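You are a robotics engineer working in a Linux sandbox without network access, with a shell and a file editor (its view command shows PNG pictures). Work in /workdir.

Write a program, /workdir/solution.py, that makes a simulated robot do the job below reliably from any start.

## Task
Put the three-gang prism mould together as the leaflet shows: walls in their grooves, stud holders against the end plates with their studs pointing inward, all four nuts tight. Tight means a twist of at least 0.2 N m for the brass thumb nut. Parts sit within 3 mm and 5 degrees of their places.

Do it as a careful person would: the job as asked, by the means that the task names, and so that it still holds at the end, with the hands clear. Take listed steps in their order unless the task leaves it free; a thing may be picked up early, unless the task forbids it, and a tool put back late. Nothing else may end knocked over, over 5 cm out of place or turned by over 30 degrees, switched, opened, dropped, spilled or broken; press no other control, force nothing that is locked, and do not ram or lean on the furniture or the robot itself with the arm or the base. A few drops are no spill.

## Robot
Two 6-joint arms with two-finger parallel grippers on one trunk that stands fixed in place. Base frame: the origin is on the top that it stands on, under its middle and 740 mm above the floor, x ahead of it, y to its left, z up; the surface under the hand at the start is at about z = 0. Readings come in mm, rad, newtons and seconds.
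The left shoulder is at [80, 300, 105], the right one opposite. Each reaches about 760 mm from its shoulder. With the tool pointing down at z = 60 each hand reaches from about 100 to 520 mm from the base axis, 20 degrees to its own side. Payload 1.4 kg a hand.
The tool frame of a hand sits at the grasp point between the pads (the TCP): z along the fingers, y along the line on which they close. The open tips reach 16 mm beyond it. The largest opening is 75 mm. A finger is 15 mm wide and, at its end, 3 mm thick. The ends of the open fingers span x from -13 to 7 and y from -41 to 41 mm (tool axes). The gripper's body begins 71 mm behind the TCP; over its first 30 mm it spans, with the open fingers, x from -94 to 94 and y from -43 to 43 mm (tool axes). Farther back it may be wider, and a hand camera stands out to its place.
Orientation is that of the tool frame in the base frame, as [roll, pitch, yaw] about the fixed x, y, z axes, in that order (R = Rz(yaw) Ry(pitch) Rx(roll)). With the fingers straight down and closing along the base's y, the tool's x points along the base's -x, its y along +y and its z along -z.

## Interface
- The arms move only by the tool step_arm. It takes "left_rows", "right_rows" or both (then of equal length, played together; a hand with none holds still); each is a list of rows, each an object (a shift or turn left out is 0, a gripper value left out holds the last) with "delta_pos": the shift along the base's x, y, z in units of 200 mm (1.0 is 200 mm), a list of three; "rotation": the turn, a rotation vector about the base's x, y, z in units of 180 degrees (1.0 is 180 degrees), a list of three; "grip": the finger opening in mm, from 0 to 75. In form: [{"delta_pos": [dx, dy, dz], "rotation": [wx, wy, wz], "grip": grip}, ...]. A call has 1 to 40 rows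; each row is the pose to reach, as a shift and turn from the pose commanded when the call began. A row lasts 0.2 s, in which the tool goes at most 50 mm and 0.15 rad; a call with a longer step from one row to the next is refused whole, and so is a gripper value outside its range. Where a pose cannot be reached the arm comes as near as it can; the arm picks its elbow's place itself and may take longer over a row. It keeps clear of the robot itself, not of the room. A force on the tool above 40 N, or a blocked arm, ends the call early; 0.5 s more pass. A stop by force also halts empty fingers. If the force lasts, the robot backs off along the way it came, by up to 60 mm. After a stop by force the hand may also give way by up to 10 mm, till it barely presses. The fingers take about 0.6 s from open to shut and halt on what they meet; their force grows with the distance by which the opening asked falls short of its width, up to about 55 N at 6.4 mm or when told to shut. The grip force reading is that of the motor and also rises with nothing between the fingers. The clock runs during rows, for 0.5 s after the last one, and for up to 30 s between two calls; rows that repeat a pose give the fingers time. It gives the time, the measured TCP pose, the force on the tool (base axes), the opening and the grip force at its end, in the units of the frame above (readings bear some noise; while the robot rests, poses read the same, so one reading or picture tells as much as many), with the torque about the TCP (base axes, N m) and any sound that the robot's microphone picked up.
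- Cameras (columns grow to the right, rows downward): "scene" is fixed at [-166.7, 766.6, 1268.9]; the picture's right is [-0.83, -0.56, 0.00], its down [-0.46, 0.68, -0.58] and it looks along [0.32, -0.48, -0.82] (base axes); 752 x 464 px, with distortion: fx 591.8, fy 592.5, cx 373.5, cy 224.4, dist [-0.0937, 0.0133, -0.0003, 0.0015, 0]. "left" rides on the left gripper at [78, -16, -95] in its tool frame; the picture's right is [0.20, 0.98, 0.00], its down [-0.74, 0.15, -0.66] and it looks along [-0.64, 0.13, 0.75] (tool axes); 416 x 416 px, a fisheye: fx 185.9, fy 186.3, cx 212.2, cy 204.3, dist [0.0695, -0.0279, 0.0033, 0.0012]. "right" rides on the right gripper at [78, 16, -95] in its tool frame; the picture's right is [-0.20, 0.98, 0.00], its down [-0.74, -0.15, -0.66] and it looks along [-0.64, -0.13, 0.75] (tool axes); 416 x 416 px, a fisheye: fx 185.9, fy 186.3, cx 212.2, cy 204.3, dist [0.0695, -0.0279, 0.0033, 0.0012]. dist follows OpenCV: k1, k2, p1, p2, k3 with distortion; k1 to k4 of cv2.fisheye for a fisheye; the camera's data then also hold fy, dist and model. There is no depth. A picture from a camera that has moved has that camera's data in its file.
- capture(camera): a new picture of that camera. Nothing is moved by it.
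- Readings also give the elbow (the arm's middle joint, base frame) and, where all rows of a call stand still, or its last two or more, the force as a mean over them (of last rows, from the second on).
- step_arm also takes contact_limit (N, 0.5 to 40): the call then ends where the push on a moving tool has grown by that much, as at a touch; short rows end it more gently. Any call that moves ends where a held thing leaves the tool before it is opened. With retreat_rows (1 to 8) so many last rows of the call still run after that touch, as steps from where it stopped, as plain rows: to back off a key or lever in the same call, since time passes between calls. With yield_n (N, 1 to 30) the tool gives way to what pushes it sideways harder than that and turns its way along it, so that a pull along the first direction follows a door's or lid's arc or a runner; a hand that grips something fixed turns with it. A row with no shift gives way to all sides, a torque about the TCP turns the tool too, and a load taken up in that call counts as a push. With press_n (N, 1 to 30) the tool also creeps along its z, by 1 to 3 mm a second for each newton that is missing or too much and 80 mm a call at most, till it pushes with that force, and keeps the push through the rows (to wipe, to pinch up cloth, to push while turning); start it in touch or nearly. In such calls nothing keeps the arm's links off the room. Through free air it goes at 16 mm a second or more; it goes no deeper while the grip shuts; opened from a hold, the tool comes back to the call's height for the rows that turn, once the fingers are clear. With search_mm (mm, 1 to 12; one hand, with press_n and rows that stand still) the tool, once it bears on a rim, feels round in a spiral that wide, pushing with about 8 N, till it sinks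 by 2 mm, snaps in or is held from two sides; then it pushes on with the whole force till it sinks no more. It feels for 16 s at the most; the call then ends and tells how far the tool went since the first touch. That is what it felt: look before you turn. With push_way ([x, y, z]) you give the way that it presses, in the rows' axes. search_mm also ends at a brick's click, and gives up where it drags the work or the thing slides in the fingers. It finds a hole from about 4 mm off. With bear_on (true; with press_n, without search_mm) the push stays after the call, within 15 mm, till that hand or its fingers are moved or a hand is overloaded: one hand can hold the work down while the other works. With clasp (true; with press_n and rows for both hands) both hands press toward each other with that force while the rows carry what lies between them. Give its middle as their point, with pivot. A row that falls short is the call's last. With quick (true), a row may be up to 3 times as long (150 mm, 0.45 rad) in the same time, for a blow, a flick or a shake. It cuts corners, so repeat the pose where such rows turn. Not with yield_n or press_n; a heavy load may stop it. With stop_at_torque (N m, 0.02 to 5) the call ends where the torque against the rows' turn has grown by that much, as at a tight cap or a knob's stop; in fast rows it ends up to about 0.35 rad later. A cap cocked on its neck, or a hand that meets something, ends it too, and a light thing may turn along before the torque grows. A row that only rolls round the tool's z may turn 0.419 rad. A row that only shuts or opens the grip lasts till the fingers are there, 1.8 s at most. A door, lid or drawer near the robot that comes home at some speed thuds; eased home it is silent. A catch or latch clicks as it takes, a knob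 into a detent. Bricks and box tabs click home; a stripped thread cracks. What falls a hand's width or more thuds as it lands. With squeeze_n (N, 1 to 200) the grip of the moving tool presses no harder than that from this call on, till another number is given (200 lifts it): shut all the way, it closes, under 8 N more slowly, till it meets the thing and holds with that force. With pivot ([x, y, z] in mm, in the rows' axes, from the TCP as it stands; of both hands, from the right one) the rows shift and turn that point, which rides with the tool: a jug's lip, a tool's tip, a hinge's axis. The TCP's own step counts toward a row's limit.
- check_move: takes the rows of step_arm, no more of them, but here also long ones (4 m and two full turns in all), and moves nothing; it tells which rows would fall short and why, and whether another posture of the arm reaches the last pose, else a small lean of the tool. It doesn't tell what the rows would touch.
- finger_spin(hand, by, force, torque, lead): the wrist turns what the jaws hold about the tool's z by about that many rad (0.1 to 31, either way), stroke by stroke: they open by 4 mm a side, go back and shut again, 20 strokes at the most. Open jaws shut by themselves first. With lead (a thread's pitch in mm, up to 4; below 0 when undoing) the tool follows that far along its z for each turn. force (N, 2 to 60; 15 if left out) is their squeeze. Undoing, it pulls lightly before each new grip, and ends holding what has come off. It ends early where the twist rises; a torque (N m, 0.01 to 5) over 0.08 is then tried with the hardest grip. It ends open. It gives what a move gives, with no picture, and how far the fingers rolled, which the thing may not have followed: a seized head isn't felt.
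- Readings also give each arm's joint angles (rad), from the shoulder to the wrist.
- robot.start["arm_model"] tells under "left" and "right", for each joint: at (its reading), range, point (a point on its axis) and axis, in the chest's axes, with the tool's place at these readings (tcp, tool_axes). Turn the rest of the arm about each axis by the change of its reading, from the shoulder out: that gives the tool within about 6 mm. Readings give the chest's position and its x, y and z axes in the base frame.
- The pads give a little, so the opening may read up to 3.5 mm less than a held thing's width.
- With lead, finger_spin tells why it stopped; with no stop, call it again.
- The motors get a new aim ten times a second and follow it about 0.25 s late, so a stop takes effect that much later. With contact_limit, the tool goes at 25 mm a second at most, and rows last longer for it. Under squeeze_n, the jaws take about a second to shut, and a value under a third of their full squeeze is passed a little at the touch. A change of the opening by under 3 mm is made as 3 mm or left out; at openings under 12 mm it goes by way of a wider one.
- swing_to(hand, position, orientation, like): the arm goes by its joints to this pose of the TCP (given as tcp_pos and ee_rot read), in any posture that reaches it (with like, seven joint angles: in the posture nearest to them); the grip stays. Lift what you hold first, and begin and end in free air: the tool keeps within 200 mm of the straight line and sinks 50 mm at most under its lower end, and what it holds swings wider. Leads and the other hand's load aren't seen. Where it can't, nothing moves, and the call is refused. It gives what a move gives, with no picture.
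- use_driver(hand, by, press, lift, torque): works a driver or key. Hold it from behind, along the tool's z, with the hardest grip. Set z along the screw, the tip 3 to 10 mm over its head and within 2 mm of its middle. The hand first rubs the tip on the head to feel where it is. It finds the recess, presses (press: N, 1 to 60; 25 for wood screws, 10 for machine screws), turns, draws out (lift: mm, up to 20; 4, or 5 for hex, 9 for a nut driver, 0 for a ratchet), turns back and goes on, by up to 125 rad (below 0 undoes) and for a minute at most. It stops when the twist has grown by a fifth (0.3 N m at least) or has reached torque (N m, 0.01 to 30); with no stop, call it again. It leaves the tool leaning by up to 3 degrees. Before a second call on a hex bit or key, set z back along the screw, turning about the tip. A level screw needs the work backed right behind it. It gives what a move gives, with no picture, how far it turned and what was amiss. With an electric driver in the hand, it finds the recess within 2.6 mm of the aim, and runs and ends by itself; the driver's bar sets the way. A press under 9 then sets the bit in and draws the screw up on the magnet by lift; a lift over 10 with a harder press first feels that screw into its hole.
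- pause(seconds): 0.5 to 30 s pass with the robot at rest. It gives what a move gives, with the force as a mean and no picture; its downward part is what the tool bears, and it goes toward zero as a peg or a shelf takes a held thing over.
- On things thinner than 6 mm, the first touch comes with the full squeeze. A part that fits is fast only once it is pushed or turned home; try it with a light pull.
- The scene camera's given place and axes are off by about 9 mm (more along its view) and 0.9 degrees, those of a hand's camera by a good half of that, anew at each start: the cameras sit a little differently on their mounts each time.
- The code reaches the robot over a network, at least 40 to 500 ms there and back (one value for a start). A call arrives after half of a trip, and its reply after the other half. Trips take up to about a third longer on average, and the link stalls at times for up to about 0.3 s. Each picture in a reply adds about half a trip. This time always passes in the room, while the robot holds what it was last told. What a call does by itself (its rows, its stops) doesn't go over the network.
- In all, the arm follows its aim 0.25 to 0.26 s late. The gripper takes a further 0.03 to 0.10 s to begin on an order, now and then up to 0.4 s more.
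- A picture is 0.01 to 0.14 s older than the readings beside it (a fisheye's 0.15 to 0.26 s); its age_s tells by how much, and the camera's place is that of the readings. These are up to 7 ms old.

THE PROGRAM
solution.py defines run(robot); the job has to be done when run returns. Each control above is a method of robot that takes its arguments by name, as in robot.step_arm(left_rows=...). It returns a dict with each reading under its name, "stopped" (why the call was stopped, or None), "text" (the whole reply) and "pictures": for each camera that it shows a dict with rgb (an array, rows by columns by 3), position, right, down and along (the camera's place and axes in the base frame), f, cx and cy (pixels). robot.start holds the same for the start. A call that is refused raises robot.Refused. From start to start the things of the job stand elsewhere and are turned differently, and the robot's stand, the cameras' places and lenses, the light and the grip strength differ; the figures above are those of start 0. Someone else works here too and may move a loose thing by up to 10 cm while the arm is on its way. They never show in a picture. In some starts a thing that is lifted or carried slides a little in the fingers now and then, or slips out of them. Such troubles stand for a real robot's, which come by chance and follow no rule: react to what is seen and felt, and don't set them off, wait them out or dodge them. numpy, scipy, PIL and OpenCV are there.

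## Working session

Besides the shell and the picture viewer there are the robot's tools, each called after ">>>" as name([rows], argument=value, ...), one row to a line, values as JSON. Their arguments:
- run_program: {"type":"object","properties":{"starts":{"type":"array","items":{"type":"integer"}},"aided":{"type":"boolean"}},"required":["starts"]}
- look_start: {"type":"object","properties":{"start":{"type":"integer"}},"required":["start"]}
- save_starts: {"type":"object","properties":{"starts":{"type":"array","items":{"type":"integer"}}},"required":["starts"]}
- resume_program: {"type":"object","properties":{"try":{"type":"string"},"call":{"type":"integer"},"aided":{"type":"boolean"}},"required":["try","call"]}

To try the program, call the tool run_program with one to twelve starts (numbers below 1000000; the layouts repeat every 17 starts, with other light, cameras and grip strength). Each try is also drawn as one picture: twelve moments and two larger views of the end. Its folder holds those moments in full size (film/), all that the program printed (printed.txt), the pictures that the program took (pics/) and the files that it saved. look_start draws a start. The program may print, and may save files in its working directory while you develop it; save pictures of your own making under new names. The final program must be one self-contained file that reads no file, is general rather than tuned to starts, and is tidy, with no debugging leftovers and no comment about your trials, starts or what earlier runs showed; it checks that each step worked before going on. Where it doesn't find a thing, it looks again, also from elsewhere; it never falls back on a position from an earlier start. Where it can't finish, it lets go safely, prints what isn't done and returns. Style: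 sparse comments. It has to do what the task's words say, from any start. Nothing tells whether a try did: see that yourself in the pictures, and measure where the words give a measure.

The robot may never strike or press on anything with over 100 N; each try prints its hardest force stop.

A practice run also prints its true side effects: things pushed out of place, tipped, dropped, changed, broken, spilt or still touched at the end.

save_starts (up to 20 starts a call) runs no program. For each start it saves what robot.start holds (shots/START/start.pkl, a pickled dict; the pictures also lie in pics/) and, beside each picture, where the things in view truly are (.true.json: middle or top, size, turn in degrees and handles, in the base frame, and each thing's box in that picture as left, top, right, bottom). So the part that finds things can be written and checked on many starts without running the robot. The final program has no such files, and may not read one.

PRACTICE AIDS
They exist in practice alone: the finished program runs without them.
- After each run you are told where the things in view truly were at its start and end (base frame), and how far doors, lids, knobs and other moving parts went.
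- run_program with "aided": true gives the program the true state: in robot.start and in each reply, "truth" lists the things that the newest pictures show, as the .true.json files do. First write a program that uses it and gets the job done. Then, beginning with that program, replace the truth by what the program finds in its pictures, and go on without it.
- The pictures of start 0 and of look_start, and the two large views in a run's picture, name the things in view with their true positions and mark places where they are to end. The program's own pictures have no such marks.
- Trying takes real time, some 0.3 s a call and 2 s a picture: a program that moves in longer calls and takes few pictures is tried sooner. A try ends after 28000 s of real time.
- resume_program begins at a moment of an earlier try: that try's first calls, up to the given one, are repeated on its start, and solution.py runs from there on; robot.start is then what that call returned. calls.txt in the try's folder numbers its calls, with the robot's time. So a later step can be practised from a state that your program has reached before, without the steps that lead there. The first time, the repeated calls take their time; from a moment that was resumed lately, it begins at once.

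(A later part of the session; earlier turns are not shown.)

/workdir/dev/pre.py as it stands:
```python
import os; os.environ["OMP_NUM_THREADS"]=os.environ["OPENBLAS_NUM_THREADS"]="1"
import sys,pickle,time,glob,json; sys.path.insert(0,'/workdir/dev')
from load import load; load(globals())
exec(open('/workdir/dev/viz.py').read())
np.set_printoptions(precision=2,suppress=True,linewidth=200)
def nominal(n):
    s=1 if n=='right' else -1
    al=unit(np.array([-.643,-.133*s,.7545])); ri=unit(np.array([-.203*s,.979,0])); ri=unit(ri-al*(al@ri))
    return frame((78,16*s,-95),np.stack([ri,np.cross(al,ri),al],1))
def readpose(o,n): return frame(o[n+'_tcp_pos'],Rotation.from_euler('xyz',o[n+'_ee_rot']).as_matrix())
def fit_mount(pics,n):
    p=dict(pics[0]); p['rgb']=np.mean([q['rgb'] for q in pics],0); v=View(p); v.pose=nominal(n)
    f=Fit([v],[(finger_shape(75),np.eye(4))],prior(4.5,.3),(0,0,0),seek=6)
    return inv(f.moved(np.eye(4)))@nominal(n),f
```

```bash
cd /workdir; cat src/g_handle.py
```

```text
# ---------------------------------------------------------------- taking hold and letting go

def height_over(kind, pose, tool):
    """How far the tool must rise for its fingertips to be well over the part."""
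    tips = apply(tool, [(x, 0, z) for x, _, z in FINGER_OUTLINE])[:, 2].min()
    return apply(pose, corners_of(kind))[:, 2].max() - tips + 11


def gripped(kind, held):
    """The pose near this one in which the part lies square between the pads."""
    middle, R = apply(held, middle_of(kind)), held[:3, :3]
    face = R[:, np.argmax(np.abs(R[1]))]
    face = unit(Y - R[:, 2] * R[1, 2]) if kind == "nut" else face * np.sign(face[1])
    return frame(middle * (1, 0, 1), rot(np.cross(face, Y)) @ R) @ frame(-middle_of(kind))


class Handler(Survey):
    def reach(self, arm, T, speed=80.0, tries=3, within=0.8):
        """Brings the tool straight to a nearby pose, making up for friction."""
        goal = arm.posture(T)
        lever = np.linalg.norm(arm.chain.jacobian(goal)[:3], axis=0) + 90
        for _ in range(tries):
            miss = goal - arm.q
            way, drag = np.sign(miss), arm.drag(goal)
            off = np.abs(miss) * lever > within / 2
            if np.abs(miss * lever).max() < within:
                break
            if np.abs(miss * lever).max() > 12:
                path = arm.solve(np.array([blend(arm.pose(), T, t) for t in (0.25, 0.5, 0.75, 1)]))[0]
                arm.glide(arm.aim_for(path) + 0.9 * drag * way * off, speed, rest=1)
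            else:
                lag = (arm.aim - arm.aim_for(arm.q)) * way
                arm.play([arm.aim + off * (miss + way * np.where(lag > 0.6 * drag, 0, 0.9 * drag - lag))] * 2)
        log("  reach", gap(arm.pose(), T) / (1, 1, 1, DEG, DEG, DEG))  # dbg

    def lift(self, arm, rise, speed=80.0):
        self.reach(arm, arm.pose(self.raised(arm, arm.q, arm.pose()[2, 3] + rise)), speed, tries=1)

    def sight(self, arm, part, view, last, spread):
        """A resting part's pose as this arm sees it."""
        for widen in (1, 3):
            fit = Fit([view], [(part.shape, last)], widen * spread, apply(last, middle_of(part.kind)), self.scenery(part), seek=4)
            show("sight " + part.kind, view, fit)  # dbg
            log("sight", part.kind, fit.nudge[:3], fit.nudge[3:] / DEG, fit.support, fit.seen)  # dbg
            if fit.support > 0.6 and fit.seen > 15:
                return fit.moved(last)
        self.lose(part)
        raise Trouble("the %s is not where it was" % KINDS[part.kind].name)

    def pick(self, arm, part, grasp, width):
        """Takes hold of a part and lifts it a little, unless a close look at it calls for another plan."""
        planned = part.pose
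        over = Z * height_over(part.kind, planned, planned @ grasp)
        room = lambda: room_for(hand_balls(arm.name, width + 8), (part.pose @ grasp)[None], self.obstacles(part), False)[0]
        arm.grip(width + 8 + 2 * np.clip(room() - 3, 0, 8))
        self.travel(arm, arm.hover(shifted(planned @ grasp, over), 12))
        view = self.look(arm)
        if not self.review(view, apply(planned, middle_of(part.kind)), part):
            return
        if room() < 0.5 or arm.solve(part.pose @ grasp)[1] < 0.02:
            return
        if arm.opening > width + 11 + 2 * max(room() - 3, 0):
            arm.grip(width + 8 + 2 * max(room() - 3, 0))
        lean = np.r_[0, 0, 0, part.pose[:3, 0] * 3 * DEG * (part.kind == "holder")]
        seen = self.sight(arm, part, view, part.pose, joined(prior((3, 3, 3.5), (0.6, 0.6, 2)), lean[:, None]))
        self.reach(arm, shifted(seen @ grasp, over), tries=1)
        seen = self.sight(arm, part, self.look(arm), seen, prior(2, (0.4, 0.4, 1)))
        for _ in range(2):
            self.reach(arm, seen @ grasp, within=1.5)
            seen = self.sight(arm, part, self.look(arm), seen, prior(1.8, (0.4, 0.4, 0.8)))
            log("before closing", gap(arm.pose(), seen @ grasp)[:3])  # dbg
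            if np.linalg.norm(gap(arm.pose(), seen @ grasp)[:3]) < 3:
                break
        held = inv(arm.pose()) @ seen
        arm.grip(0)
        log("closed", arm.width, arm.reply[arm.name + "_grasp_force"])  # dbg
        if not -3 < arm.width - width < 1.5:
            arm.grip(max(arm.width, width) + 8)
            self.lose(part)
            raise Trouble("the fingers missed the %s" % KINDS[part.kind].name)
        arm.take(part, gripped(part.kind, held))
        part.handled = True
        self.lift(arm, 25, 50)
        self.sight_held(arm, self.look(arm))

    def sight_held(self, arm, view):
        """Finds how the part lies in the fingers, in which it may have slid."""
        part, tool = arm.part, arm.pose()
        if arm.width < 3:
            raise Trouble("the %s has left the fingers" % KINDS[part.kind].name)
        R, start = np.kron(np.eye(2), tool[:3, :3]), tool @ arm.taken
        others = [(p.shape, p.pose) for p in self.mould() if p is not self.base]
        fit = Fit([view], [(part.shape, start)], R @ prior((2, 1, 2), (0.6, 1, 0.6)), tool[:3, 3], others)
        if fit.support < 0.75:
            wide = Fit([view], [(part.shape, start)], R @ prior((6, 1, 6), (0.6, 7, 0.6)), tool[:3, 3], others, seek=6)
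            log("held wide", (R.T @ wide.nudge) / (1, 1, 1, DEG, DEG, DEG), wide.support, wide.merit, fit.merit)  # dbg
            if wide.merit > fit.merit + 0.1 and wide.support > 0.6:
                fit = wide
                arm.take(part, inv(tool) @ wide.moved(start))
        log("held", (R.T @ fit.nudge) / (1, 1, 1, DEG, DEG, DEG), fit.support, fit.seen, "at", arm.held[:3, 3])  # dbg
        show("held " + part.kind, view, fit)  # dbg
        if fit.support > 0.45:
            arm.held = inv(tool) @ fit.moved(start)
        part.pose = tool @ arm.held
        return fit.support > 0.45

    def sight_mould(self, arm, view, last=None, slack=1.0, without=None, proof=0.8):
        """The base plate's pose as this arm sees it; the mould is noted anew if it has been moved."""
        tool, start = arm.pose(), self.base.pose if last is None else last
        mould = [p for p in self.mould() if p is not without]
        others = self.scenery(*mould)

        def fitted(base, spread, seek):
            fit = Fit([view], [(p.shape, base @ inv(self.base.pose) @ p.pose) for p in mould], spread, tool[:3, 3], others, seek=seek)
            log("mould", fit.nudge[:3], fit.nudge[3:] / DEG, fit.support, fit.seen)  # dbg
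            show("mould", view, fit)  # dbg
            return fit.support * (fit.seen > 30), fit.moved(base)

        moved = lambda T: np.linalg.norm(gap(self.base.pose, T)[:2]) > 11 or abs(gap(self.base.pose, T)[5]) > 3.5 * DEG
        loose = lambda base: joined(2 * ARM_SLACK, about(prior((8, 8, 0), (0, 0, 3)), base[:3, 3], tool[:3, 3]))
        support, seen = fitted(start, slack * ARM_SLACK, 3)
        if support < 0.6:
            support, seen = max((support, seen), fitted(start, loose(start), 8), key=lambda entry: entry[0])
        if support < 0.5 or support < proof + 0.2 and moved(seen):
            near = view.open - blot(view, view.open.copy(), start[None, :3, 3], 110)
            for _, T in Hunt(view, "base", lambda _: 0, self.rng).run(view.open if not near.any() else near, count=5000)[:4]:
                T = T @ frame(turn=Z * np.pi * (T[:3, 0] @ start[:3, 0] < 0))
                support, seen = max((support, seen), fitted(T, loose(T), 5), key=lambda entry: entry[0])
        if support < (proof if moved(seen) else 0.5):
            raise Trouble("the mould is not to be made out")
        if moved(seen):
            log("MOULD MOVED", gap(self.base.pose, seen))  # dbg
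            self.base.pose = flat_pose(seen[0, 3], seen[1, 3], 0, yaw_of(seen))
            for part in self.mould()[1:]:
                part.pose = self.base.pose @ part.seat
        return seen

    def offset(self, arm, seat, base=None, slack=1.0):
        """The base plate as the arm sees it, and how far the held part is from a seat on it."""
        view = self.look(arm)
        if not self.sight_held(arm, view) and base is None:
            raise Trouble("the %s is not to be made out in the fingers" % KINDS[arm.part.kind].name)
        if base is None:
            arm.take(arm.part, arm.held)
        base = self.sight_mould(arm, view, base, slack)
        d = gap(seat, inv(base) @ arm.pose() @ arm.held)
        log("OFFSET", d[:3], d[3:] / DEG, arm.force)  # dbg
        return base, d

    def come_over(self, arm, seat, start):
        """Carries the held part to a pose over its seat, and gives the base plate as the arm sees it there."""
        for _ in range(3):
            self.travel(arm, arm.hover(shifted(self.base.pose @ start @ inv(arm.held), -6 * Z), 6), 150)
            base, d = self.offset(arm, start)
            if np.linalg.norm(d[:2]) < 12 and np.abs(d[3:]).max() < 4 * DEG:
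                break
        tool = seat[None] @ inv(arm.held)
        if arm.solve(base @ tool)[1][0] < 0 or room_for(hand_balls(arm.name, arm.width), self.base.pose @ tool, self.obstacles(arm.part))[0] < -1.5:
            raise Blocked("the %s cannot be set in as it is held" % KINDS[arm.part.kind].name)
        return base

    def line_up(self, arm, seat, height):
        """Brings the held part just over the mouth of its seat, each time from the same side of every joint's friction."""
        base = self.come_over(arm, seat, shifted(seat, Z * (height + 18)))
        J = arm.chain.jacobian(arm.q)
        side = np.array([1, np.sign(J[2, 1]), np.sign(J[2, 2]), -np.sign(J[2, 2]) * np.sign(J[3:, 2] @ J[3:, 3]),
                         -np.sign(J[:2, 0] @ J[:2, 4]), -np.sign(J[5, 0] * J[5, 5])])
        lag = -side * arm.drag(arm.q)
        for attempt in range(5):
            goal = arm.posture(base @ shifted(seat, Z * (height + (3.5 if attempt else 10))) @ inv(arm.held))
            stroke = side * (2 * arm.drag(goal) + 0.013)
            arm.play([arm.aim_for(goal) + lag + stroke * t for t in (1, 1, 0.6, 0.3, 0.1, 0, 0)])
            base, d = self.offset(arm, seat, base, 0.5)
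            if d[2] > height + 1.5 or not attempt:
                lag = np.clip(arm.aim - arm.aim_for(arm.q), -0.08, 0.08)
            if np.linalg.norm(d[:2]) + 80 * abs(d[5]) * (arm.part.kind != "nut") < 1.2 and d[2] < height + 7 and np.abs(d[3:5]).max() < 0.012:
                break
        return base, d

    def dip(self, arm, seat):
        """Dips the held holder edgewise into its bay and turns it square, which centres it between the walls."""
        stage = lambda angle, z: seat @ frame((0, 9 * abs(angle), z), Z * angle)
        angles = np.array([55, -55, 45, -45, 35, -35]) * DEG
        tools = np.array([self.base.pose @ stage(angle, 30) for angle in angles]) @ inv(arm.held)
        costs = hold_costs(arm, tools, self.obstacles(arm.part), 30, arm.width) - 5 * np.abs(angles)
        if costs.min() == np.inf:
            raise Blocked("there is no room to turn a stud holder over its bay")
        angle = angles[np.argmin(costs)]
        base = self.come_over(arm, seat, stage(angle, HEIGHT + 18))
        for _ in range(3):
            self.reach(arm, base @ stage(angle, HEIGHT + 5) @ inv(arm.held), tries=2)
            base, d = self.offset(arm, stage(angle, HEIGHT + 5), base, 0.5)
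            if np.linalg.norm(d[:2]) < 2.5:
                break
        self.reach(arm, base @ stage(angle, HEIGHT - 11) @ inv(arm.held), 40, tries=2)
        path = np.array([arm.posture(base @ stage(a, HEIGHT - 11) @ inv(arm.held)) for a in np.linspace(angle, 0, 8)])
        arm.glide((arm.aim_for(path) + 0.9 * arm.drag(path) * np.sign(np.gradient(path, axis=0)))[1:], 100, rest=1)
        log("DIP", angle / DEG, gap(seat, inv(base) @ arm.pose() @ arm.held) / (1, 1, 1, DEG, DEG, DEG), arm.force)  # dbg
        return base, np.r_[0, 0, HEIGHT - 11, 0, 0, 0]

    def wiggle(self, arm, radius=4.5, turns=3, grow=1.0):
        """Presses the held part lightly on what is under it while it goes round in a ring that grows or shrinks, and yaws to and fro."""
        t = np.r_[np.zeros(3), np.linspace(0, 1, 11 * turns), 1]
        size = np.where(t % 1 > 0, 0.75 + grow * (t - 0.5) / 2, 0)
        phase = 2 * np.pi * turns * t
        d = size[:, None] * np.c_[radius * np.cos(phase), radius * np.sin(phase), np.zeros((len(t), 3)), 0.016 * np.sin(1.4 * phase)]
        arm.press([arm.chain.inverse(nudged(arm.chain.forward(arm.aim), row))[0] for row in d], 1.5)

    def insert(self, arm, seat):
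        """Lowers the held part all the way into a seat; gives the base plate as the arm sees it, and the part's offset."""
        K, holder = KINDS[arm.part.kind], arm.part.kind == "holder"
        for attempt in range(4):
            base, d = self.dip(arm, seat) if holder else self.line_up(arm, seat, K.depth)
            for push in range(4):
                self.wiggle(arm, grow=-1.5 if holder else 1)
                before, (base, d) = min(d[2], K.depth), self.offset(arm, seat, base)
                log("RESULT", arm.part.kind, attempt, push, d[:3], d[3:] / DEG)  # dbg
                stalled, lean = d[2] > before - 2, np.abs(d[3:5]).max() / (2 if holder else 1)
                astray = np.linalg.norm(d[:2]) > (12 if holder else 4.5)
                if d[2] < (5.5 if stalled else 2.5) and lean < 2.5 * DEG and not astray:
                    return base, d
                if stalled or astray or lean > 3.5 * DEG:
                    break
                self.reach(arm, base @ shifted(seat, Z * (d[2] + 2)) @ inv(arm.held), tries=1)
            self.lift(arm, K.depth + 18 - d[2], 50)
        raise Trouble("the %s does not go in" % K.name)

    def let_go(self, arm, pose, seat=None, spare=10, clear=5):
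        part, rise = arm.part, height_over(arm.part.kind, arm.pose() @ arm.held, arm.pose())
        part.pose, part.seat = pose, seat
        arm.take(None, None)
        arm.grip(arm.width + spare)
        self.lift(arm, rise + clear)

    def set_down(self, arm, pose):
        """Stands the held part at a place, unless a look shows that this is not free."""
        part = arm.part
        self.travel(arm, arm.hover(shifted(pose, 15 * Z) @ inv(arm.held), 7), 150)
        view = self.look(arm)
        self.sight_held(arm, view)
        if not self.review(view, pose[:3, 3]) or room_for(part_balls(part.kind, 0), shifted(pose, Z)[None], self.obstacles(part), False)[0] < 0.5:
            raise Blocked("the place for the %s is not free" % KINDS[part.kind].name)
        self.reach(arm, shifted(pose, 6 * Z) @ inv(arm.held), tries=2)
        arm.press([arm.aim] * 9, 3)
        T = arm.pose() @ arm.held
        log("set down", gap(pose, T) / (1, 1, 1, DEG, DEG, DEG))  # dbg
        self.let_go(arm, nudged(pose, gap(pose, T) * (1, 1, 0, 0, 0, 1)))

    # ------------------------------------------------------------ choosing arms and grasps

    def hold_table(self, part, pose, lift, spare, strain=5):
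        """The twins of a pose of the part, and for each arm, twin and grasp what it costs to hold the part so."""
        K, poses = KINDS[part.kind], twins(part.kind, pose)
        return poses, np.array([hold_costs(arm, poses[:, None] @ K.grasps, self.obstacles(part), lift, K.widths + spare, strain) for arm in self.arms])

    def holds(self, part, pose, lift, spare):
        """For each arm and grasp, the least cost of holding the part at this pose, varied after setbacks, and the twin that goes with it."""
        poses, costs = self.hold_table(part, pose, lift, spare)
        whim = self.setbacks * (self.rng.random() + self.rng.random((2, 1)) + self.rng.random(costs[:, 0].shape))
        return costs.min(1) + KINDS[part.kind].costs / 2 + whim, poses[costs.argmin(1)]

    def strokes(self, nut, pose):
        """For each arm and grasp, the longest clockwise turn of a nut at this pose, and the twin at which it starts."""
        for strain in (2.5, 0):
            poses, costs = self.hold_table(nut, pose, 20, 20, strain)
            free, spans = costs < 1.2, np.zeros(costs.shape)
            run = free
            for step in range(1, 19):
                run = run & np.roll(free, step, 1)
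                spans += run * 10 * DEG
            if spans.max() > 1.3:
                break
        return spans.max(1), poses[(spans - 0.01 * np.minimum(costs, 9)).argmax(1)]

    def seat_holds(self, part, seat):
        K = KINDS[part.kind]
        if part.kind == "nut":
            spans, poses = self.strokes(part, self.base.pose @ seat)
            return np.where(spans > 1, 3 / np.maximum(spans, 1), np.inf) + K.costs, poses
        costs, poses = self.holds(part, self.base.pose @ seat, K.depth + 14, 5)
        return np.where(K.widths > 7, costs + 2 * K.costs, np.inf), poses

    def spots(self, part, rest):
        """Poses in which a part can be put down on the table or on the bare base plate."""
        poses = [flat_pose(x, y, 0, yaw * DEG) for x in range(110, 520, 30) for y in range(-480, 481, 30) for yaw in range(0, 360, 20)]
        if part.kind == "end":
            poses += [self.base.pose @ flat_pose(x, 0, PLATE, yaw * DEG) for x in (-30, 0, 30) for yaw in (70, 90, 110, 250, 270, 290)]
        poses, feet = np.array(poses), apply(rest, part_balls(part.kind, 0)[:, :3])
        feet = np.c_[feet, np.zeros(len(feet))][feet[:, 2] < 1][::3]
        poses = poses[self.on_bench(apply(poses, feet[:, :3]), 50).all(1)]
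        room = np.concatenate([room_for(feet, chunk, self.obstacles(part, self.base), False) for chunk in np.array_split(poses, 20)])
        off_plate = room_for(feet, poses, [(self.base.shape.boxes, self.base.pose)], False)
        return poses[(room > 20) & ((off_plate > 20) | (poses[:, 2, 3] > 0))] @ rest

    def best_spot(self, part, rest, *legs):
        """Where to put a part down so that it costs least to hold it in one way, as (cost, arm, grasp, opening), of each leg."""
        def costs(poses, obstacles):
            return [np.array([cost + hold_costs(arm, poses @ grasp, obstacles, 45, opening) for cost, arm, grasp, opening in leg]) for leg in legs]

        spots = self.spots(part, rest)
        reach = sum(c.min(0) for c in costs(spots, None))
        order = np.argsort(reach)[:np.isfinite(reach).sum()]
        for chosen in (order[:400:5], order[1::len(order) // 300 + 1]) if len(order) > 1 else ():
            tables = costs(spots[chosen], self.obstacles(part))
            total = sum(c.min(0) for c in tables) + self.setbacks * self.rng.random(len(chosen))
            best = np.argmin(total)
            if np.isfinite(total[best]):
                return total[best], spots[chosen[best]], np.argmin(tables[0][:, best])
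        return np.inf, None, 0

    def relay(self, part, here, starts, rest, onward):
        """The best move of a part to a place from which it can be taken on in one of the onward ways."""
        K = KINDS[part.kind]
        here = np.where(room_for(hand_balls("left", 30), rest @ K.grasps, []) > 1.2, here, np.inf)
        ways = [(a, g) for a in (0, 1) for g in np.argsort(here[a])[:6] if np.isfinite(here[a, g])]
        if not ways or not onward:
            return (np.inf,)
        cost, spot, first = self.best_spot(part, rest, [(here[a, g], self.arms[a], K.grasps[g], K.widths[g] + 8) for a, g in ways], onward)
        return cost + 4, part, starts[ways[first]], *ways[first], spot, False

    def plan(self, kind, seat):
        """The next move towards filling a seat: the part, the arm, the grasp's number, where it goes, and whether that is the seat."""
        K, parts = KINDS[kind], [p for p in self.parts if p.kind == kind and p.seat is None]
        if not parts:
            return None
        there, goals = self.seat_holds(parts[0], seat)
        heres = sorted([(part, *self.holds(part, part.pose, 45, 8)) for part in parts], key=lambda entry: entry[1].min())
        options = []
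        for part, here, starts in heres:
            a, g = np.unravel_index(np.argmin(here + there), here.shape)
            options.append((here[a, g] + there[a, g], part, starts[a, g], a, g, goals[a, g], True))
        onward = [(there[a, g], self.arms[a], K.grasps[g], K.widths[g] + 8) for a in (0, 1) for g in np.argsort(there[a])[:6] if there[a, g] < np.inf]
        for part, here, starts in heres[:3]:
            if min(option[0] for option in options) > here.min() + there.min() + 4:
                options.append(self.relay(part, here, starts, np.eye(4), onward))
        if kind == "holder" and min(option[0] for option in options) == np.inf:
            steep = K.grasps[(K.widths < 7) & (K.grasps[:, 2, 2] < -0.5)]
            onward = [(0, arm, inv(ON_BACK) @ twin @ grasp, 14) for arm in self.arms for twin in twins(kind, ON_BACK) for grasp in steep]
            options += [self.relay(part, here, starts, ON_BACK, onward) for part, here, starts in heres[:2]]
        best = min(options, key=lambda option: option[0])
        if best[0] == np.inf:
            return None
        cost, part, part.pose, a, g, goal, final = best
        log("PLAN", kind, cost, self.arms[a].name, part.pose[:3, 3], K.grasps[g][:3, 2], goal[:3, 3], final, np.array([o[0] for o in options]))  # dbg
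        return part, self.arms[a], g, goal, final
```

```bash
cd /workdir; cat src/h_job.py
```

```text
# ---------------------------------------------------------------- the job

# Torques at the hand (N m); both leave a margin over the nuts' 0.2 N m for the friction of the joints.
TIGHT, FIRM = 0.45, 0.35
# A holder as it is first let go in its bay, and one that has fallen onto its stud, in the frame of its seat.
LOOSE_HOLDER = frame((0, 13.5, 0))
FALLEN_HOLDER = frame((0, 4, 0), -48 * DEG * X) @ frame((0, -4, 0))


class Stuck(Exception):
    """The job cannot go on."""


class Job(Handler):
    def place(self, arm, goal, grasp):
        """Puts the held part into its seat, given in the base plate's frame."""
        part = arm.part
        if part.kind == "nut":
            self.start_thread(arm, goal)
            return
        base, d = self.insert(arm, goal)
        if part.kind == "holder":
            self.draw_home(arm, part, grasp, self.stand(arm, goal, base, d))
        else:
            self.let_go(arm, self.base.pose @ goal, goal)
            self.inspect(arm, part, base)

    def seen_around(self, base, part):
        """The rest of the mould, where a view shows the base plate."""
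        return [(p.shape, base @ inv(self.base.pose) @ p.pose) for p in self.mould() if p is not part]

    def inspect(self, arm, part, base):
        """Checks by a look that a part that has been let go lies in its seat."""
        view = self.look(arm)
        base = self.sight_mould(arm, view, base, without=part)
        T = base @ part.seat
        fit = Fit([view], [(part.shape, T)], prior(1, 0.5), apply(T, middle_of(part.kind)), self.seen_around(base, part))
        show("inspect", view, fit)  # dbg
        log("INSPECT", part.kind, fit.nudge[:3], fit.nudge[3:] / DEG, fit.support, fit.seen)  # dbg
        if fit.seen > 20 and fit.support < 0.55 or np.linalg.norm(fit.nudge[:3]) > 5:
            self.lose(part)
            raise Trouble("the %s does not lie in its seat" % KINDS[part.kind].name)

    def audit(self):
        """Looks down on the mould, to note it anew if it has been moved and to find holders that have left their places."""
        holders = [part for part in self.mould() if part.kind == "holder" and part.fast]
        marks = [(x, y, 40) for x in (-92, -50, 50, 92) for y in (-72, -30, 30, 72)]
        for attempt in range(5):
            arms = sorted(self.arms, key=lambda arm: np.linalg.norm(self.base.pose[:3, 3] - arm.chain.point[0]) + 100 * arm.parked)
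            arm = next((arm for arm in arms if arm.part), arms[attempt % 2])
            view = self.overlook(arm, apply(self.base.pose, marks), (230, 330) if attempt % 3 else (160, 220))
            if not view:
                continue
            try:
                base = self.sight_mould(arm, view, proof=0.6)
            except Trouble:
                continue
            for holder in holders[:]:
                astray = self.astray(view, base, holder)
                if astray is not None:
                    holder.fast = not astray
                    holders.remove(holder)
            if not holders or arm.part or attempt > 2:
                return
        raise Trouble("the mould is not to be made out from above")

    # ------------------------------------------------------------ stud holders

    def astray(self, view, base, holder):
        """Whether a view from over the mould shows a holder fallen over or off its end plate; None if it does not tell."""
        T, others = base @ holder.seat, self.seen_around(base, holder)
        back = apply(T @ FALLEN_HOLDER, [(x, y, z) for x in (-12, -6, 0, 6, 12) for y, z in ((2, 39.5), (-2, 39.5), (-4.5, 36), (-4.5, 32))])
        beyond = back + 60 * unit(back - view.pose[:3, 3])
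        back = back[~hidden(beyond, view, [(BARE_HOLDER, T @ frame((0, 3, 0)))]) & view.shows(view.pixels(back), view.open)]
        fallen = share(view, "brass", back, others, None) if len(back) > 5 else None
        if fallen is None:
            return None
        fit = Fit([view], [(holder.shape, T)], np.kron(np.eye(2), T[:3, :3]) @ prior((0.5, 3, 0.3), (0, 0, 1)), T[:3, 3], others, seek=4)
        show("holder", view, fit)  # dbg
        log("AUDIT", holder.seat[:2, 3], fallen, len(back), fit.nudge[:3] @ T[:3, :3], fit.support, fit.seen)  # dbg
        return fallen > 0.4 or fit.support > 0.6 and fit.nudge[:3] @ T[:3, 1] > 2.2

    def stand(self, arm, goal, base, d):
        """Lets go of a holder in its bay, far enough from the end plate for the finger between them to touch neither."""
        for _ in range(2):
            if abs(d[0]) < 2.5:
                break
            self.reach(arm, base @ shifted(goal, Z * (d[2] + 1)) @ inv(arm.held), tries=2)
            base, d = self.offset(arm, goal, base, 0.5)
        log("STAND", d[:3], d[3:] / DEG, d[:3] @ goal[:3, 1])  # dbg
        self.let_go(arm, self.base.pose @ goal, goal @ inv(LOOSE_HOLDER), 10 + np.clip(d[:3] @ goal[:3, 1], -3, 2), 20)
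        return base

    def backing(self, holder):
        """The width of a holder with its end plate, or of the clamp bar that lies over both."""
        return 30 if self.occupant("bar", seats("bar")[int(holder.seat[0, 3] < 0)]) else 22

    def pinch(self, arm, holder, aims, openings):
        """Grips a holder with its end plate, slowly, as a jolt would topple its neighbours, and notes whether they met."""
        width = self.backing(holder)
        arm.play(aims, width + np.array(openings), squeeze_n=200)
        arm.grip(width + np.array([6, 3, 0, -3, -6]))
        log("PINCH", arm.width, arm.force)  # dbg
        show("pinched", self.look(arm))  # dbg
        if -2 < arm.width - width < 0.8:
            holder.pose, holder.fast = self.base.pose @ holder.seat, True
        arm.grip(max(arm.width, width) + 14)
        self.lift(arm, 42)

    def draw_home(self, arm, holder, grasp, base):
        """Draws a holder that stands in its bay against the end plate."""
        tool = holder.seat @ frame((0, 3 - self.backing(holder) / 2, -2.5)) @ grasp
        self.reach(arm, shifted(base @ tool, 42 * Z), tries=1)
        arm.grip(68)
        base = self.sight_mould(arm, self.look(arm), base)
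        self.reach(arm, base @ tool, within=1.5)
        self.pinch(arm, holder, [arm.aim] * 6, (30, 24, 18, 15, 12, 9))

    def set_up(self, holder):
        """Raises a holder that may have fallen over, with a finger that follows the arc of its upper edge, and draws it home."""
        width, (sweeps, costs) = self.backing(holder), bay_grasps(19)
        start, middle = [holder.seat @ frame((0, y, 0)) @ sweeps for y in (37 - width, 3 - width / 2)]
        costs = costs + [hold_costs(arm, self.base.pose @ [start, middle], self.obstacles(holder), 52, 75).sum(0) for arm in self.arms]
        a, g = np.unravel_index(np.argmin(costs + self.setbacks * self.rng.random(costs.shape)), costs.shape)
        log("SET UP", holder.seat[:2, 3], costs.min(1))  # dbg
        if costs[a, g] == np.inf or self.setbacks > 3:
            self.lose(holder)
            raise Trouble("a stud holder cannot be set against its end plate")
        arm, start, middle = self.arms[a], start[g], middle[g]
        arm.grip(75)
        self.travel(arm, arm.hover(shifted(self.base.pose @ start, 54 * Z), 6))
        base = self.sight_mould(arm, self.look(arm), without=holder)
        self.reach(arm, shifted(base @ start, 36 * Z), tries=2)
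        base = self.sight_mould(arm, self.look(arm), base, without=holder)
        self.reach(arm, base @ start, 50)
        self.reach(arm, shifted(base @ middle, 2 * Z), 25, tries=2)
        openings = np.arange(72 - width, 8, -3)
        path = np.array([arm.posture(shifted(base @ middle, Z * rise)) for rise in np.sqrt(39 ** 2 - (openings / 2) ** 2) - 28])
        self.pinch(arm, holder, arm.aim_for(path) + 0.9 * arm.drag(path) * np.sign(path[-1] - path[0]), openings)
        if not holder.fast:
            raise Trouble("a stud holder does not sit against its end plate")

    # ------------------------------------------------------------ nuts

    def arc(self, arm, nut, tool, axis, span):
        """Commands that screw the tool clockwise about an upright axis, as far as there is room, and the lead that friction asks for."""
        turns = np.linspace(0, span, int(span / 0.36) + 2)
        tools = np.array([shifted(turned(tool, axis, -Z * turn), -Z * turn / (2 * np.pi)) for turn in turns])
        path, room = arm.solve(tools)
        free = (room > 0.06) & (room_for(hand_balls(arm.name, 26), tools, self.obstacles(nut, *self.mould())) > 0)
        path = path[:max(2, np.argmin(np.r_[free[1:], False]) + 1)]
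        return path, 0.8 * FRICTION * np.sign(np.gradient(path, axis=0))

    def start_thread(self, arm, seat):
        """Sets the held nut on its stud and turns it until a light pull shows that the thread has caught."""
        nut, depth = arm.part, KINDS["nut"].depth
        for attempt in range(4):
            base, d = self.line_up(arm, seat, depth)
            self.wiggle(arm, 2.5, 2)
            base, d = self.offset(arm, seat, base)
            log("RESULT nut", attempt, d[:3], d[3:] / DEG)  # dbg
            if np.linalg.norm(d[:2]) < 3 and d[2] < depth + 1 + attempt and np.abs(d[3:5]).max() < 5 * DEG:
                path, lead = self.arc(arm, nut, shifted(arm.pose(), -1.3 * Z), apply(arm.pose() @ arm.held, middle_of("nut")), 3.1)
                arm.play(np.vstack([path + lead, path[-1]]), quick=True)
                low, rest = arm.pose()[2, 3], arm.aim
                up = arm.solve(shifted(arm.pose(), 6 * Z))[0]
                arm.play([up + FRICTION * np.sign(up - arm.q)] * 2)
                log("PULL", arm.pose()[2, 3] - low, arm.force, len(path))  # dbg
                if arm.pose()[2, 3] - low < 3:
                    arm.play([rest] * 2)
                    self.let_go(arm, self.base.pose @ seat, seat, 16)
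                    return
            self.lift(arm, 18, 50)
        raise Trouble("a thumb nut does not catch its thread")

    def nut_height(self, arm, nut, base):
        """The base plate as the arm sees it, and how far a nut on its stud is over the clamp bar."""
        view = self.look(arm)
        base = self.sight_mould(arm, view, base, without=nut)
        T = shifted(base @ nut.seat, 3 * Z)
        fit = Fit([view], [(nut.shape, T)], prior((0.3, 0.3, 3), 0), T[:3, 3], seek=4)
        show("nut", view, fit)  # dbg
        log("nut height", fit.nudge[:3] + (0, 0, 3), fit.support, fit.seen)  # dbg
        if fit.support < 0.45:
            self.lose(nut)
            raise Trouble("a thumb nut is not on its stud")
        return base, fit.nudge[2] + 3

    def twist(self, arm, axis):
        """The torque (N m) that the hand meets about an upright axis."""
        return arm.reply[arm.name + "_torque"][2] + np.cross(arm.pose()[:3, 3] - axis, arm.force)[2] / 1000

    def snug(self, arm, axis):
        """Turns a nut in small steps with a hard grip; True if it takes the wanted torque."""
        arm.grip(0)
        tool, aim, angle, twists = arm.pose(), arm.aim - arm.q, 0.0, [0.0]
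        while angle < 0.5 and twists[-1] < TIGHT:
            angle += 0.04 + 0.06 * ramp(twists[-1], 0.35, 0.1)
            arm.play([arm.solve(turned(tool, axis, -Z * angle))[0] + aim] * 2)
            twists.append(self.twist(arm, axis))
        log("SNUG", angle, np.array(twists), gap(tool, arm.pose())[5], arm.force, arm.width, arm.reply[arm.name + "_grasp_force"])  # dbg
        return max(twists) > FIRM and sorted(twists)[-2] > 0.7 * FIRM

    def tighten(self, nut, down=False):
        """Runs a nut down stroke by stroke, unless it is down, and makes it tight."""
        K = KINDS["nut"]
        spans, starts = self.strokes(nut, nut.pose)
        a, g = np.unravel_index(np.argmax(spans - K.costs + self.setbacks * self.rng.random(spans.shape) * (spans > 1)), spans.shape)
        arm, span, tool = self.arms[a], spans[a, g], inv(self.base.pose) @ starts[a, g] @ K.grasps[g]
        log("TIGHTEN", arm.name, span, K.grasps[g][:3, 2])  # dbg
        if span < 0.5:
            raise Trouble("a thumb nut is out of reach")
        arm.grip(44, 20)
        self.travel(arm, arm.hover(shifted(self.base.pose @ tool, 28 * Z), 8))
        base, height = self.nut_height(arm, nut, None)
        for stroke in range(int(60 / span) + 4):
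            if stroke % 5 == 0 or down:
                self.reach(arm, shifted(base @ tool, Z * max(height, 0)), tries=2)
                base, height = self.nut_height(arm, nut, base)
            axis, start = (base @ nut.seat)[:3, 3], shifted(base @ tool, Z * max(height, 0))
            if down and height < 2.5:
                self.reach(arm, start, tries=2)
                nut.fast = self.snug(arm, axis)
                arm.grip(44, 20)
                if nut.fast:
                    self.lift(arm, 36)
                    return
                self.reach(arm, start, 200, tries=1)
            path, lead = self.arc(arm, nut, start, axis, span)
            arm.play(arm.aim, 0)
            if not 22 < arm.width < 27:
                raise Trouble("the fingers missed a thumb nut")
            down = not arm.play(np.vstack([(path + lead)[1:], (path + lead)[-1]]), quick=True, stop_at_torque=0.15)
            log("STROKE", stroke, down, height, self.twist(arm, axis), arm.force, arm.width, len(path))  # dbg
            done = np.argmin(np.abs(path - arm.q).sum(1))
            arm.play(np.vstack([arm.aim, arm.aim, (path - lead)[done::-1]]), 44, quick=True)
            height -= span / (2 * np.pi) * done / (len(path) - 1)
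        raise Trouble("a thumb nut does not get tight")

    # ------------------------------------------------------------ the order of work, and what is done about troubles

    def occupant(self, kind, seat):
        return next((p for p in self.parts if p.kind == kind and p.seat is not None and
                     np.linalg.norm(apply(p.seat, middle_of(kind)) - apply(seat, middle_of(kind))) < 5), None)

    def filled(self, kind, seat):
        part = self.occupant(kind, seat)
        return part is not None and (part.fast or kind not in ("holder", "nut"))

    def advance(self, kind, seat, down=False):
        """Makes one move towards filling a seat."""
        part = self.occupant(kind, seat)
        if part:
            return self.tighten(part, down) if kind == "nut" else self.set_up(part)
        seat = seat @ LOOSE_HOLDER if kind == "holder" else seat
        move = self.plan(kind, seat)
        for _ in range(2):
            if not move:
                self.parts = [p for p in self.parts if p.kind not in KINDS or p.seat is not None]
                self.survey([])
                move = self.plan(kind, seat)
        if not move:
            raise Stuck("there is no %s in sight that can be brought to its place" % KINDS[kind].name)
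        part, arm, g, goal, final = move
        goal = inv(self.base.pose) @ goal if final else goal
        self.pick(arm, part, KINDS[kind].grasps[g], KINDS[kind].widths[g])
        if arm.part and final:
            self.place(arm, goal, KINDS[kind].grasps[g])
        elif arm.part:
            self.set_down(arm, goal)
        elif self.hints:
            self.search()

    def rise(self, arm):
        """Lifts a hand out of wherever it is, and leaves behind a part that is held fast there."""
        if arm.part and arm.width < 3:
            arm.part.pose = arm.pose() @ arm.held
            self.lose(arm.part)
            arm.take(None, None)
        if not arm.part and arm.opening < arm.width - 3:
            arm.grip(arm.width + 10)
        if arm.part:
            part, start = arm.part, arm.pose()
            T = inv(self.base.pose) @ start @ arm.held
            seat = min(seats(part.kind), key=lambda seat: np.linalg.norm((seat - T)[:3, 3]))
            if part.kind == "nut" and np.linalg.norm((seat - T)[:2, 3]) < 8 and T[2, 3] < STUD_TOP + 3:
                self.let_go(arm, self.base.pose @ seat, seat, 16)
            else:
                self.lift(arm, 15, 30)
                if arm.pose()[2, 3] < start[2, 3] + 4:
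                    self.reach(arm, start, tries=1)
                    self.let_go(arm, start @ arm.held)
                    self.lose(part)
        low = apply(arm.pose(), self.balls(arm)[:, :3])[:, 2].min()
        self.lift(arm, max((85 if self.floor(arm.pose()[None, :2, 3])[0] >= PLATE else 55) - low, 5), 50)

    def put_away(self, arm):
        """Stands down what a hand holds."""
        rest = ON_BACK if arm.part.kind == "holder" and abs(arm.held[2, 1]) > 0.85 else np.eye(4)
        grasp = inv(arm.held)
        under = max(2 - room_for(hand_balls(arm.name, arm.width + 10), (rest @ grasp)[None], [])[0], 0)
        spot = self.best_spot(arm.part, rest, [(0, arm, shifted(grasp, under * rest[2, :3]), arm.width + 10)])[1]
        if spot is None:
            raise Trouble("there is no place to put the %s down" % KINDS[arm.part.kind].name)
        self.set_down(arm, spot)

    def clear_hands(self):
        """Gets both hands clear and empty, with a look at the mould if one of them was near it."""
        for arm in [arm for arm in self.arms if not arm.parked]:
            near = np.linalg.norm((arm.pose() - self.base.pose)[:2, 3]) < 200
            self.rise(arm)
            if near and self.upset:
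                self.upset = False
                self.audit()
            if arm.part:
                self.put_away(arm)

    def persist(self, step, done, tries):
        """Repeats a step until it is done, getting clear after each trouble."""
        trouble, self.setbacks = Trouble("a step does not come to an end"), 0
        for _ in range(tries):
            if done():
                return
            try:
                if self.upset and self.top:
                    self.clear_hands()
                    if self.hints:
                        self.search()
                self.upset = False
                step()
            except Trouble as caught:
                trouble, self.upset, self.setbacks = caught, True, self.setbacks + 1
                log("TROUBLE", caught)  # dbg
            checkpoint(self) if self.top else 0  # dbg
        if not done():
            raise Stuck(trouble)

    def prepare(self):
        self.fold_up()
        self.get_bearings()
        self.survey(self.views[:])

    def fill(self, kind):
        for seat in seats(kind):
            self.persist(lambda: self.advance(kind, seat), lambda: self.filled(kind, seat), 12)

    def check_holders(self):
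        """Looks the holders over and sets them right, until all are seen in their places."""
        for _ in range(4):
            looks = []
            self.persist(lambda: looks.append(self.audit()), lambda: looks, 3)
            if all(self.filled("holder", seat) for seat in seats("holder")):
                return
            self.fill("holder")

    def assemble(self):
        for kind in KINDS:
            self.fill(kind)
            if kind in ("holder", "bar"):
                self.check_holders()
        # Drawing down one end of a bar may ease the nut at its other end.
        for seat in seats("nut")[::2]:
            self.occupant("nut", seat).fast = False
            self.persist(lambda: self.advance("nut", seat, True), lambda: self.filled("nut", seat), 6)
        self.check_holders()

    def withdraw(self):
        """Leaves both hands empty and clear of the work."""
        for _ in range(3):
            try:
                if self.top:
                    self.clear_hands()
                for arm in sorted(self.arms, key=lambda arm: arm.parked):
                    self.park(arm)
                return
            except Trouble:
                continue
        for arm in self.arms:
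            if arm.part:
                for _ in range(2):
                    arm.press([arm.aim] * 30, 3)
                self.let_go(arm, arm.pose() @ arm.held)

    def work(self):
        try:
            self.persist(self.prepare, lambda: self.top and not self.unseen, 3)
            self.assemble()
        except Stuck as reason:
            print("The mould is not finished: %s." % reason)
            for kind in KINDS:
                count = sum(not self.filled(kind, seat) for seat in seats(kind))
                if count:
                    print("Not in place%s: %d x %s" % (" and tight" * (kind == "nut"), count, KINDS[kind].name))
        else:
            print("The mould is put together and its four nuts are tight.")
        try:
            self.withdraw()
        except Trouble as trouble:
            print("The hands are not clear: %s." % trouble)


def run(robot):
    Job(robot).work()
```

```bash
cd /workdir; cat tmp/r2.py; cat dev/phys.py; cat dev/build.py; cat tmp/ed.py; ls runs | tail -15
```

```text
exec(open('/workdir/dev/phys.py').read())
b = offline(Job, '036_start52', 97); arm=b.arms[0]
for p in b.parts:
    if p.kind!='end': continue
    print(p.pose[:3,3])
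    for tip in (12,24):
      G, cost = grasps(0, (tip,), range(-84,85,6), (78,-78), (0,180))
      for yaw in (0,10,20,30,40):
        for roll in (0,10,20):
            best=-999
            for sy,sr in product((1,-1),(1,-1)):
                T=np.array([p.pose @ turned(turned(g, g[:3,3], X*sr*roll*DEG), g[:3,3], Z*sy*yaw*DEG) for g in G])
                q,st,room=arm.chain.inverse(shifted(T,-arm.error[10:]))
                fl=room_for(hand_balls('left',40),T,[])
                cl=room_for(hand_balls('left',40),T,b.obstacles(p))
                st=np.where((fl>1)&(room>-0.1),st,-999); i=st.argmax()
                if st[i]>best: best=st[i]; info=(round(np.degrees(np.arccos(-G[i,2,2]))), cl[i].round(1), room[i].round(2), arm.solve(T[i])[1].round(2), apply(T[i],arm.mount[:3,3])[2].round())
            print('  tip',tip,'yaw',yaw,'roll',roll,'stretch room %.0f'%best,info)
exec(open('/workdir/dev/pre.py').read())
exec(open('/workdir/dev/hooks.py').read())
import traceback
def guarded(b, f):
    try: f()
    except Exception:
        log('CRASH', traceback.format_exc()); print(traceback.format_exc()[-400:]); checkpoint(b, True)
    log('END cpu', time.process_time(), 'real', time.time() - DEV['t0'])
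import glob,sys
head='''"""Puts the three-gang prism mould together.

The arms are calibrated on the base plate, the bench is surveyed with the hand cameras, and each part is then picked,
lined up and set in by fitting its edges to close pictures. The order is end plates, walls, stud holders, bars, nuts.
"""
'''
body=''.join(l for f in sorted(glob.glob('/workdir/src/*.py')) for l in open(f) if not l.rstrip().endswith('# dbg'))
open(sys.argv[1] if len(sys.argv)>1 else '/workdir/solution.py','w').write(head+body)
def sub(path, old, new):
    path='/workdir/src/'+path if not path.startswith(('dev','/')) else path
    s=open(path).read()
    assert s.count(old)==1, (path, old, s.count(old))
    open(path,'w').write(s.replace(old,new))
def between(path, a, b, new):
    path='/workdir/src/'+path
    s=open(path).read(); i=s.index(a); j=s.index(b,i+1)
    open(path,'w').write(s[:i]+new+s[j:])
035_start45
036_start50
036_start51
036_start52
036_start53
036_start54
036_start55
036_start56
036_start57
036_start58
036_start59
036_start60
036_start61
037_start50
037_start52
```

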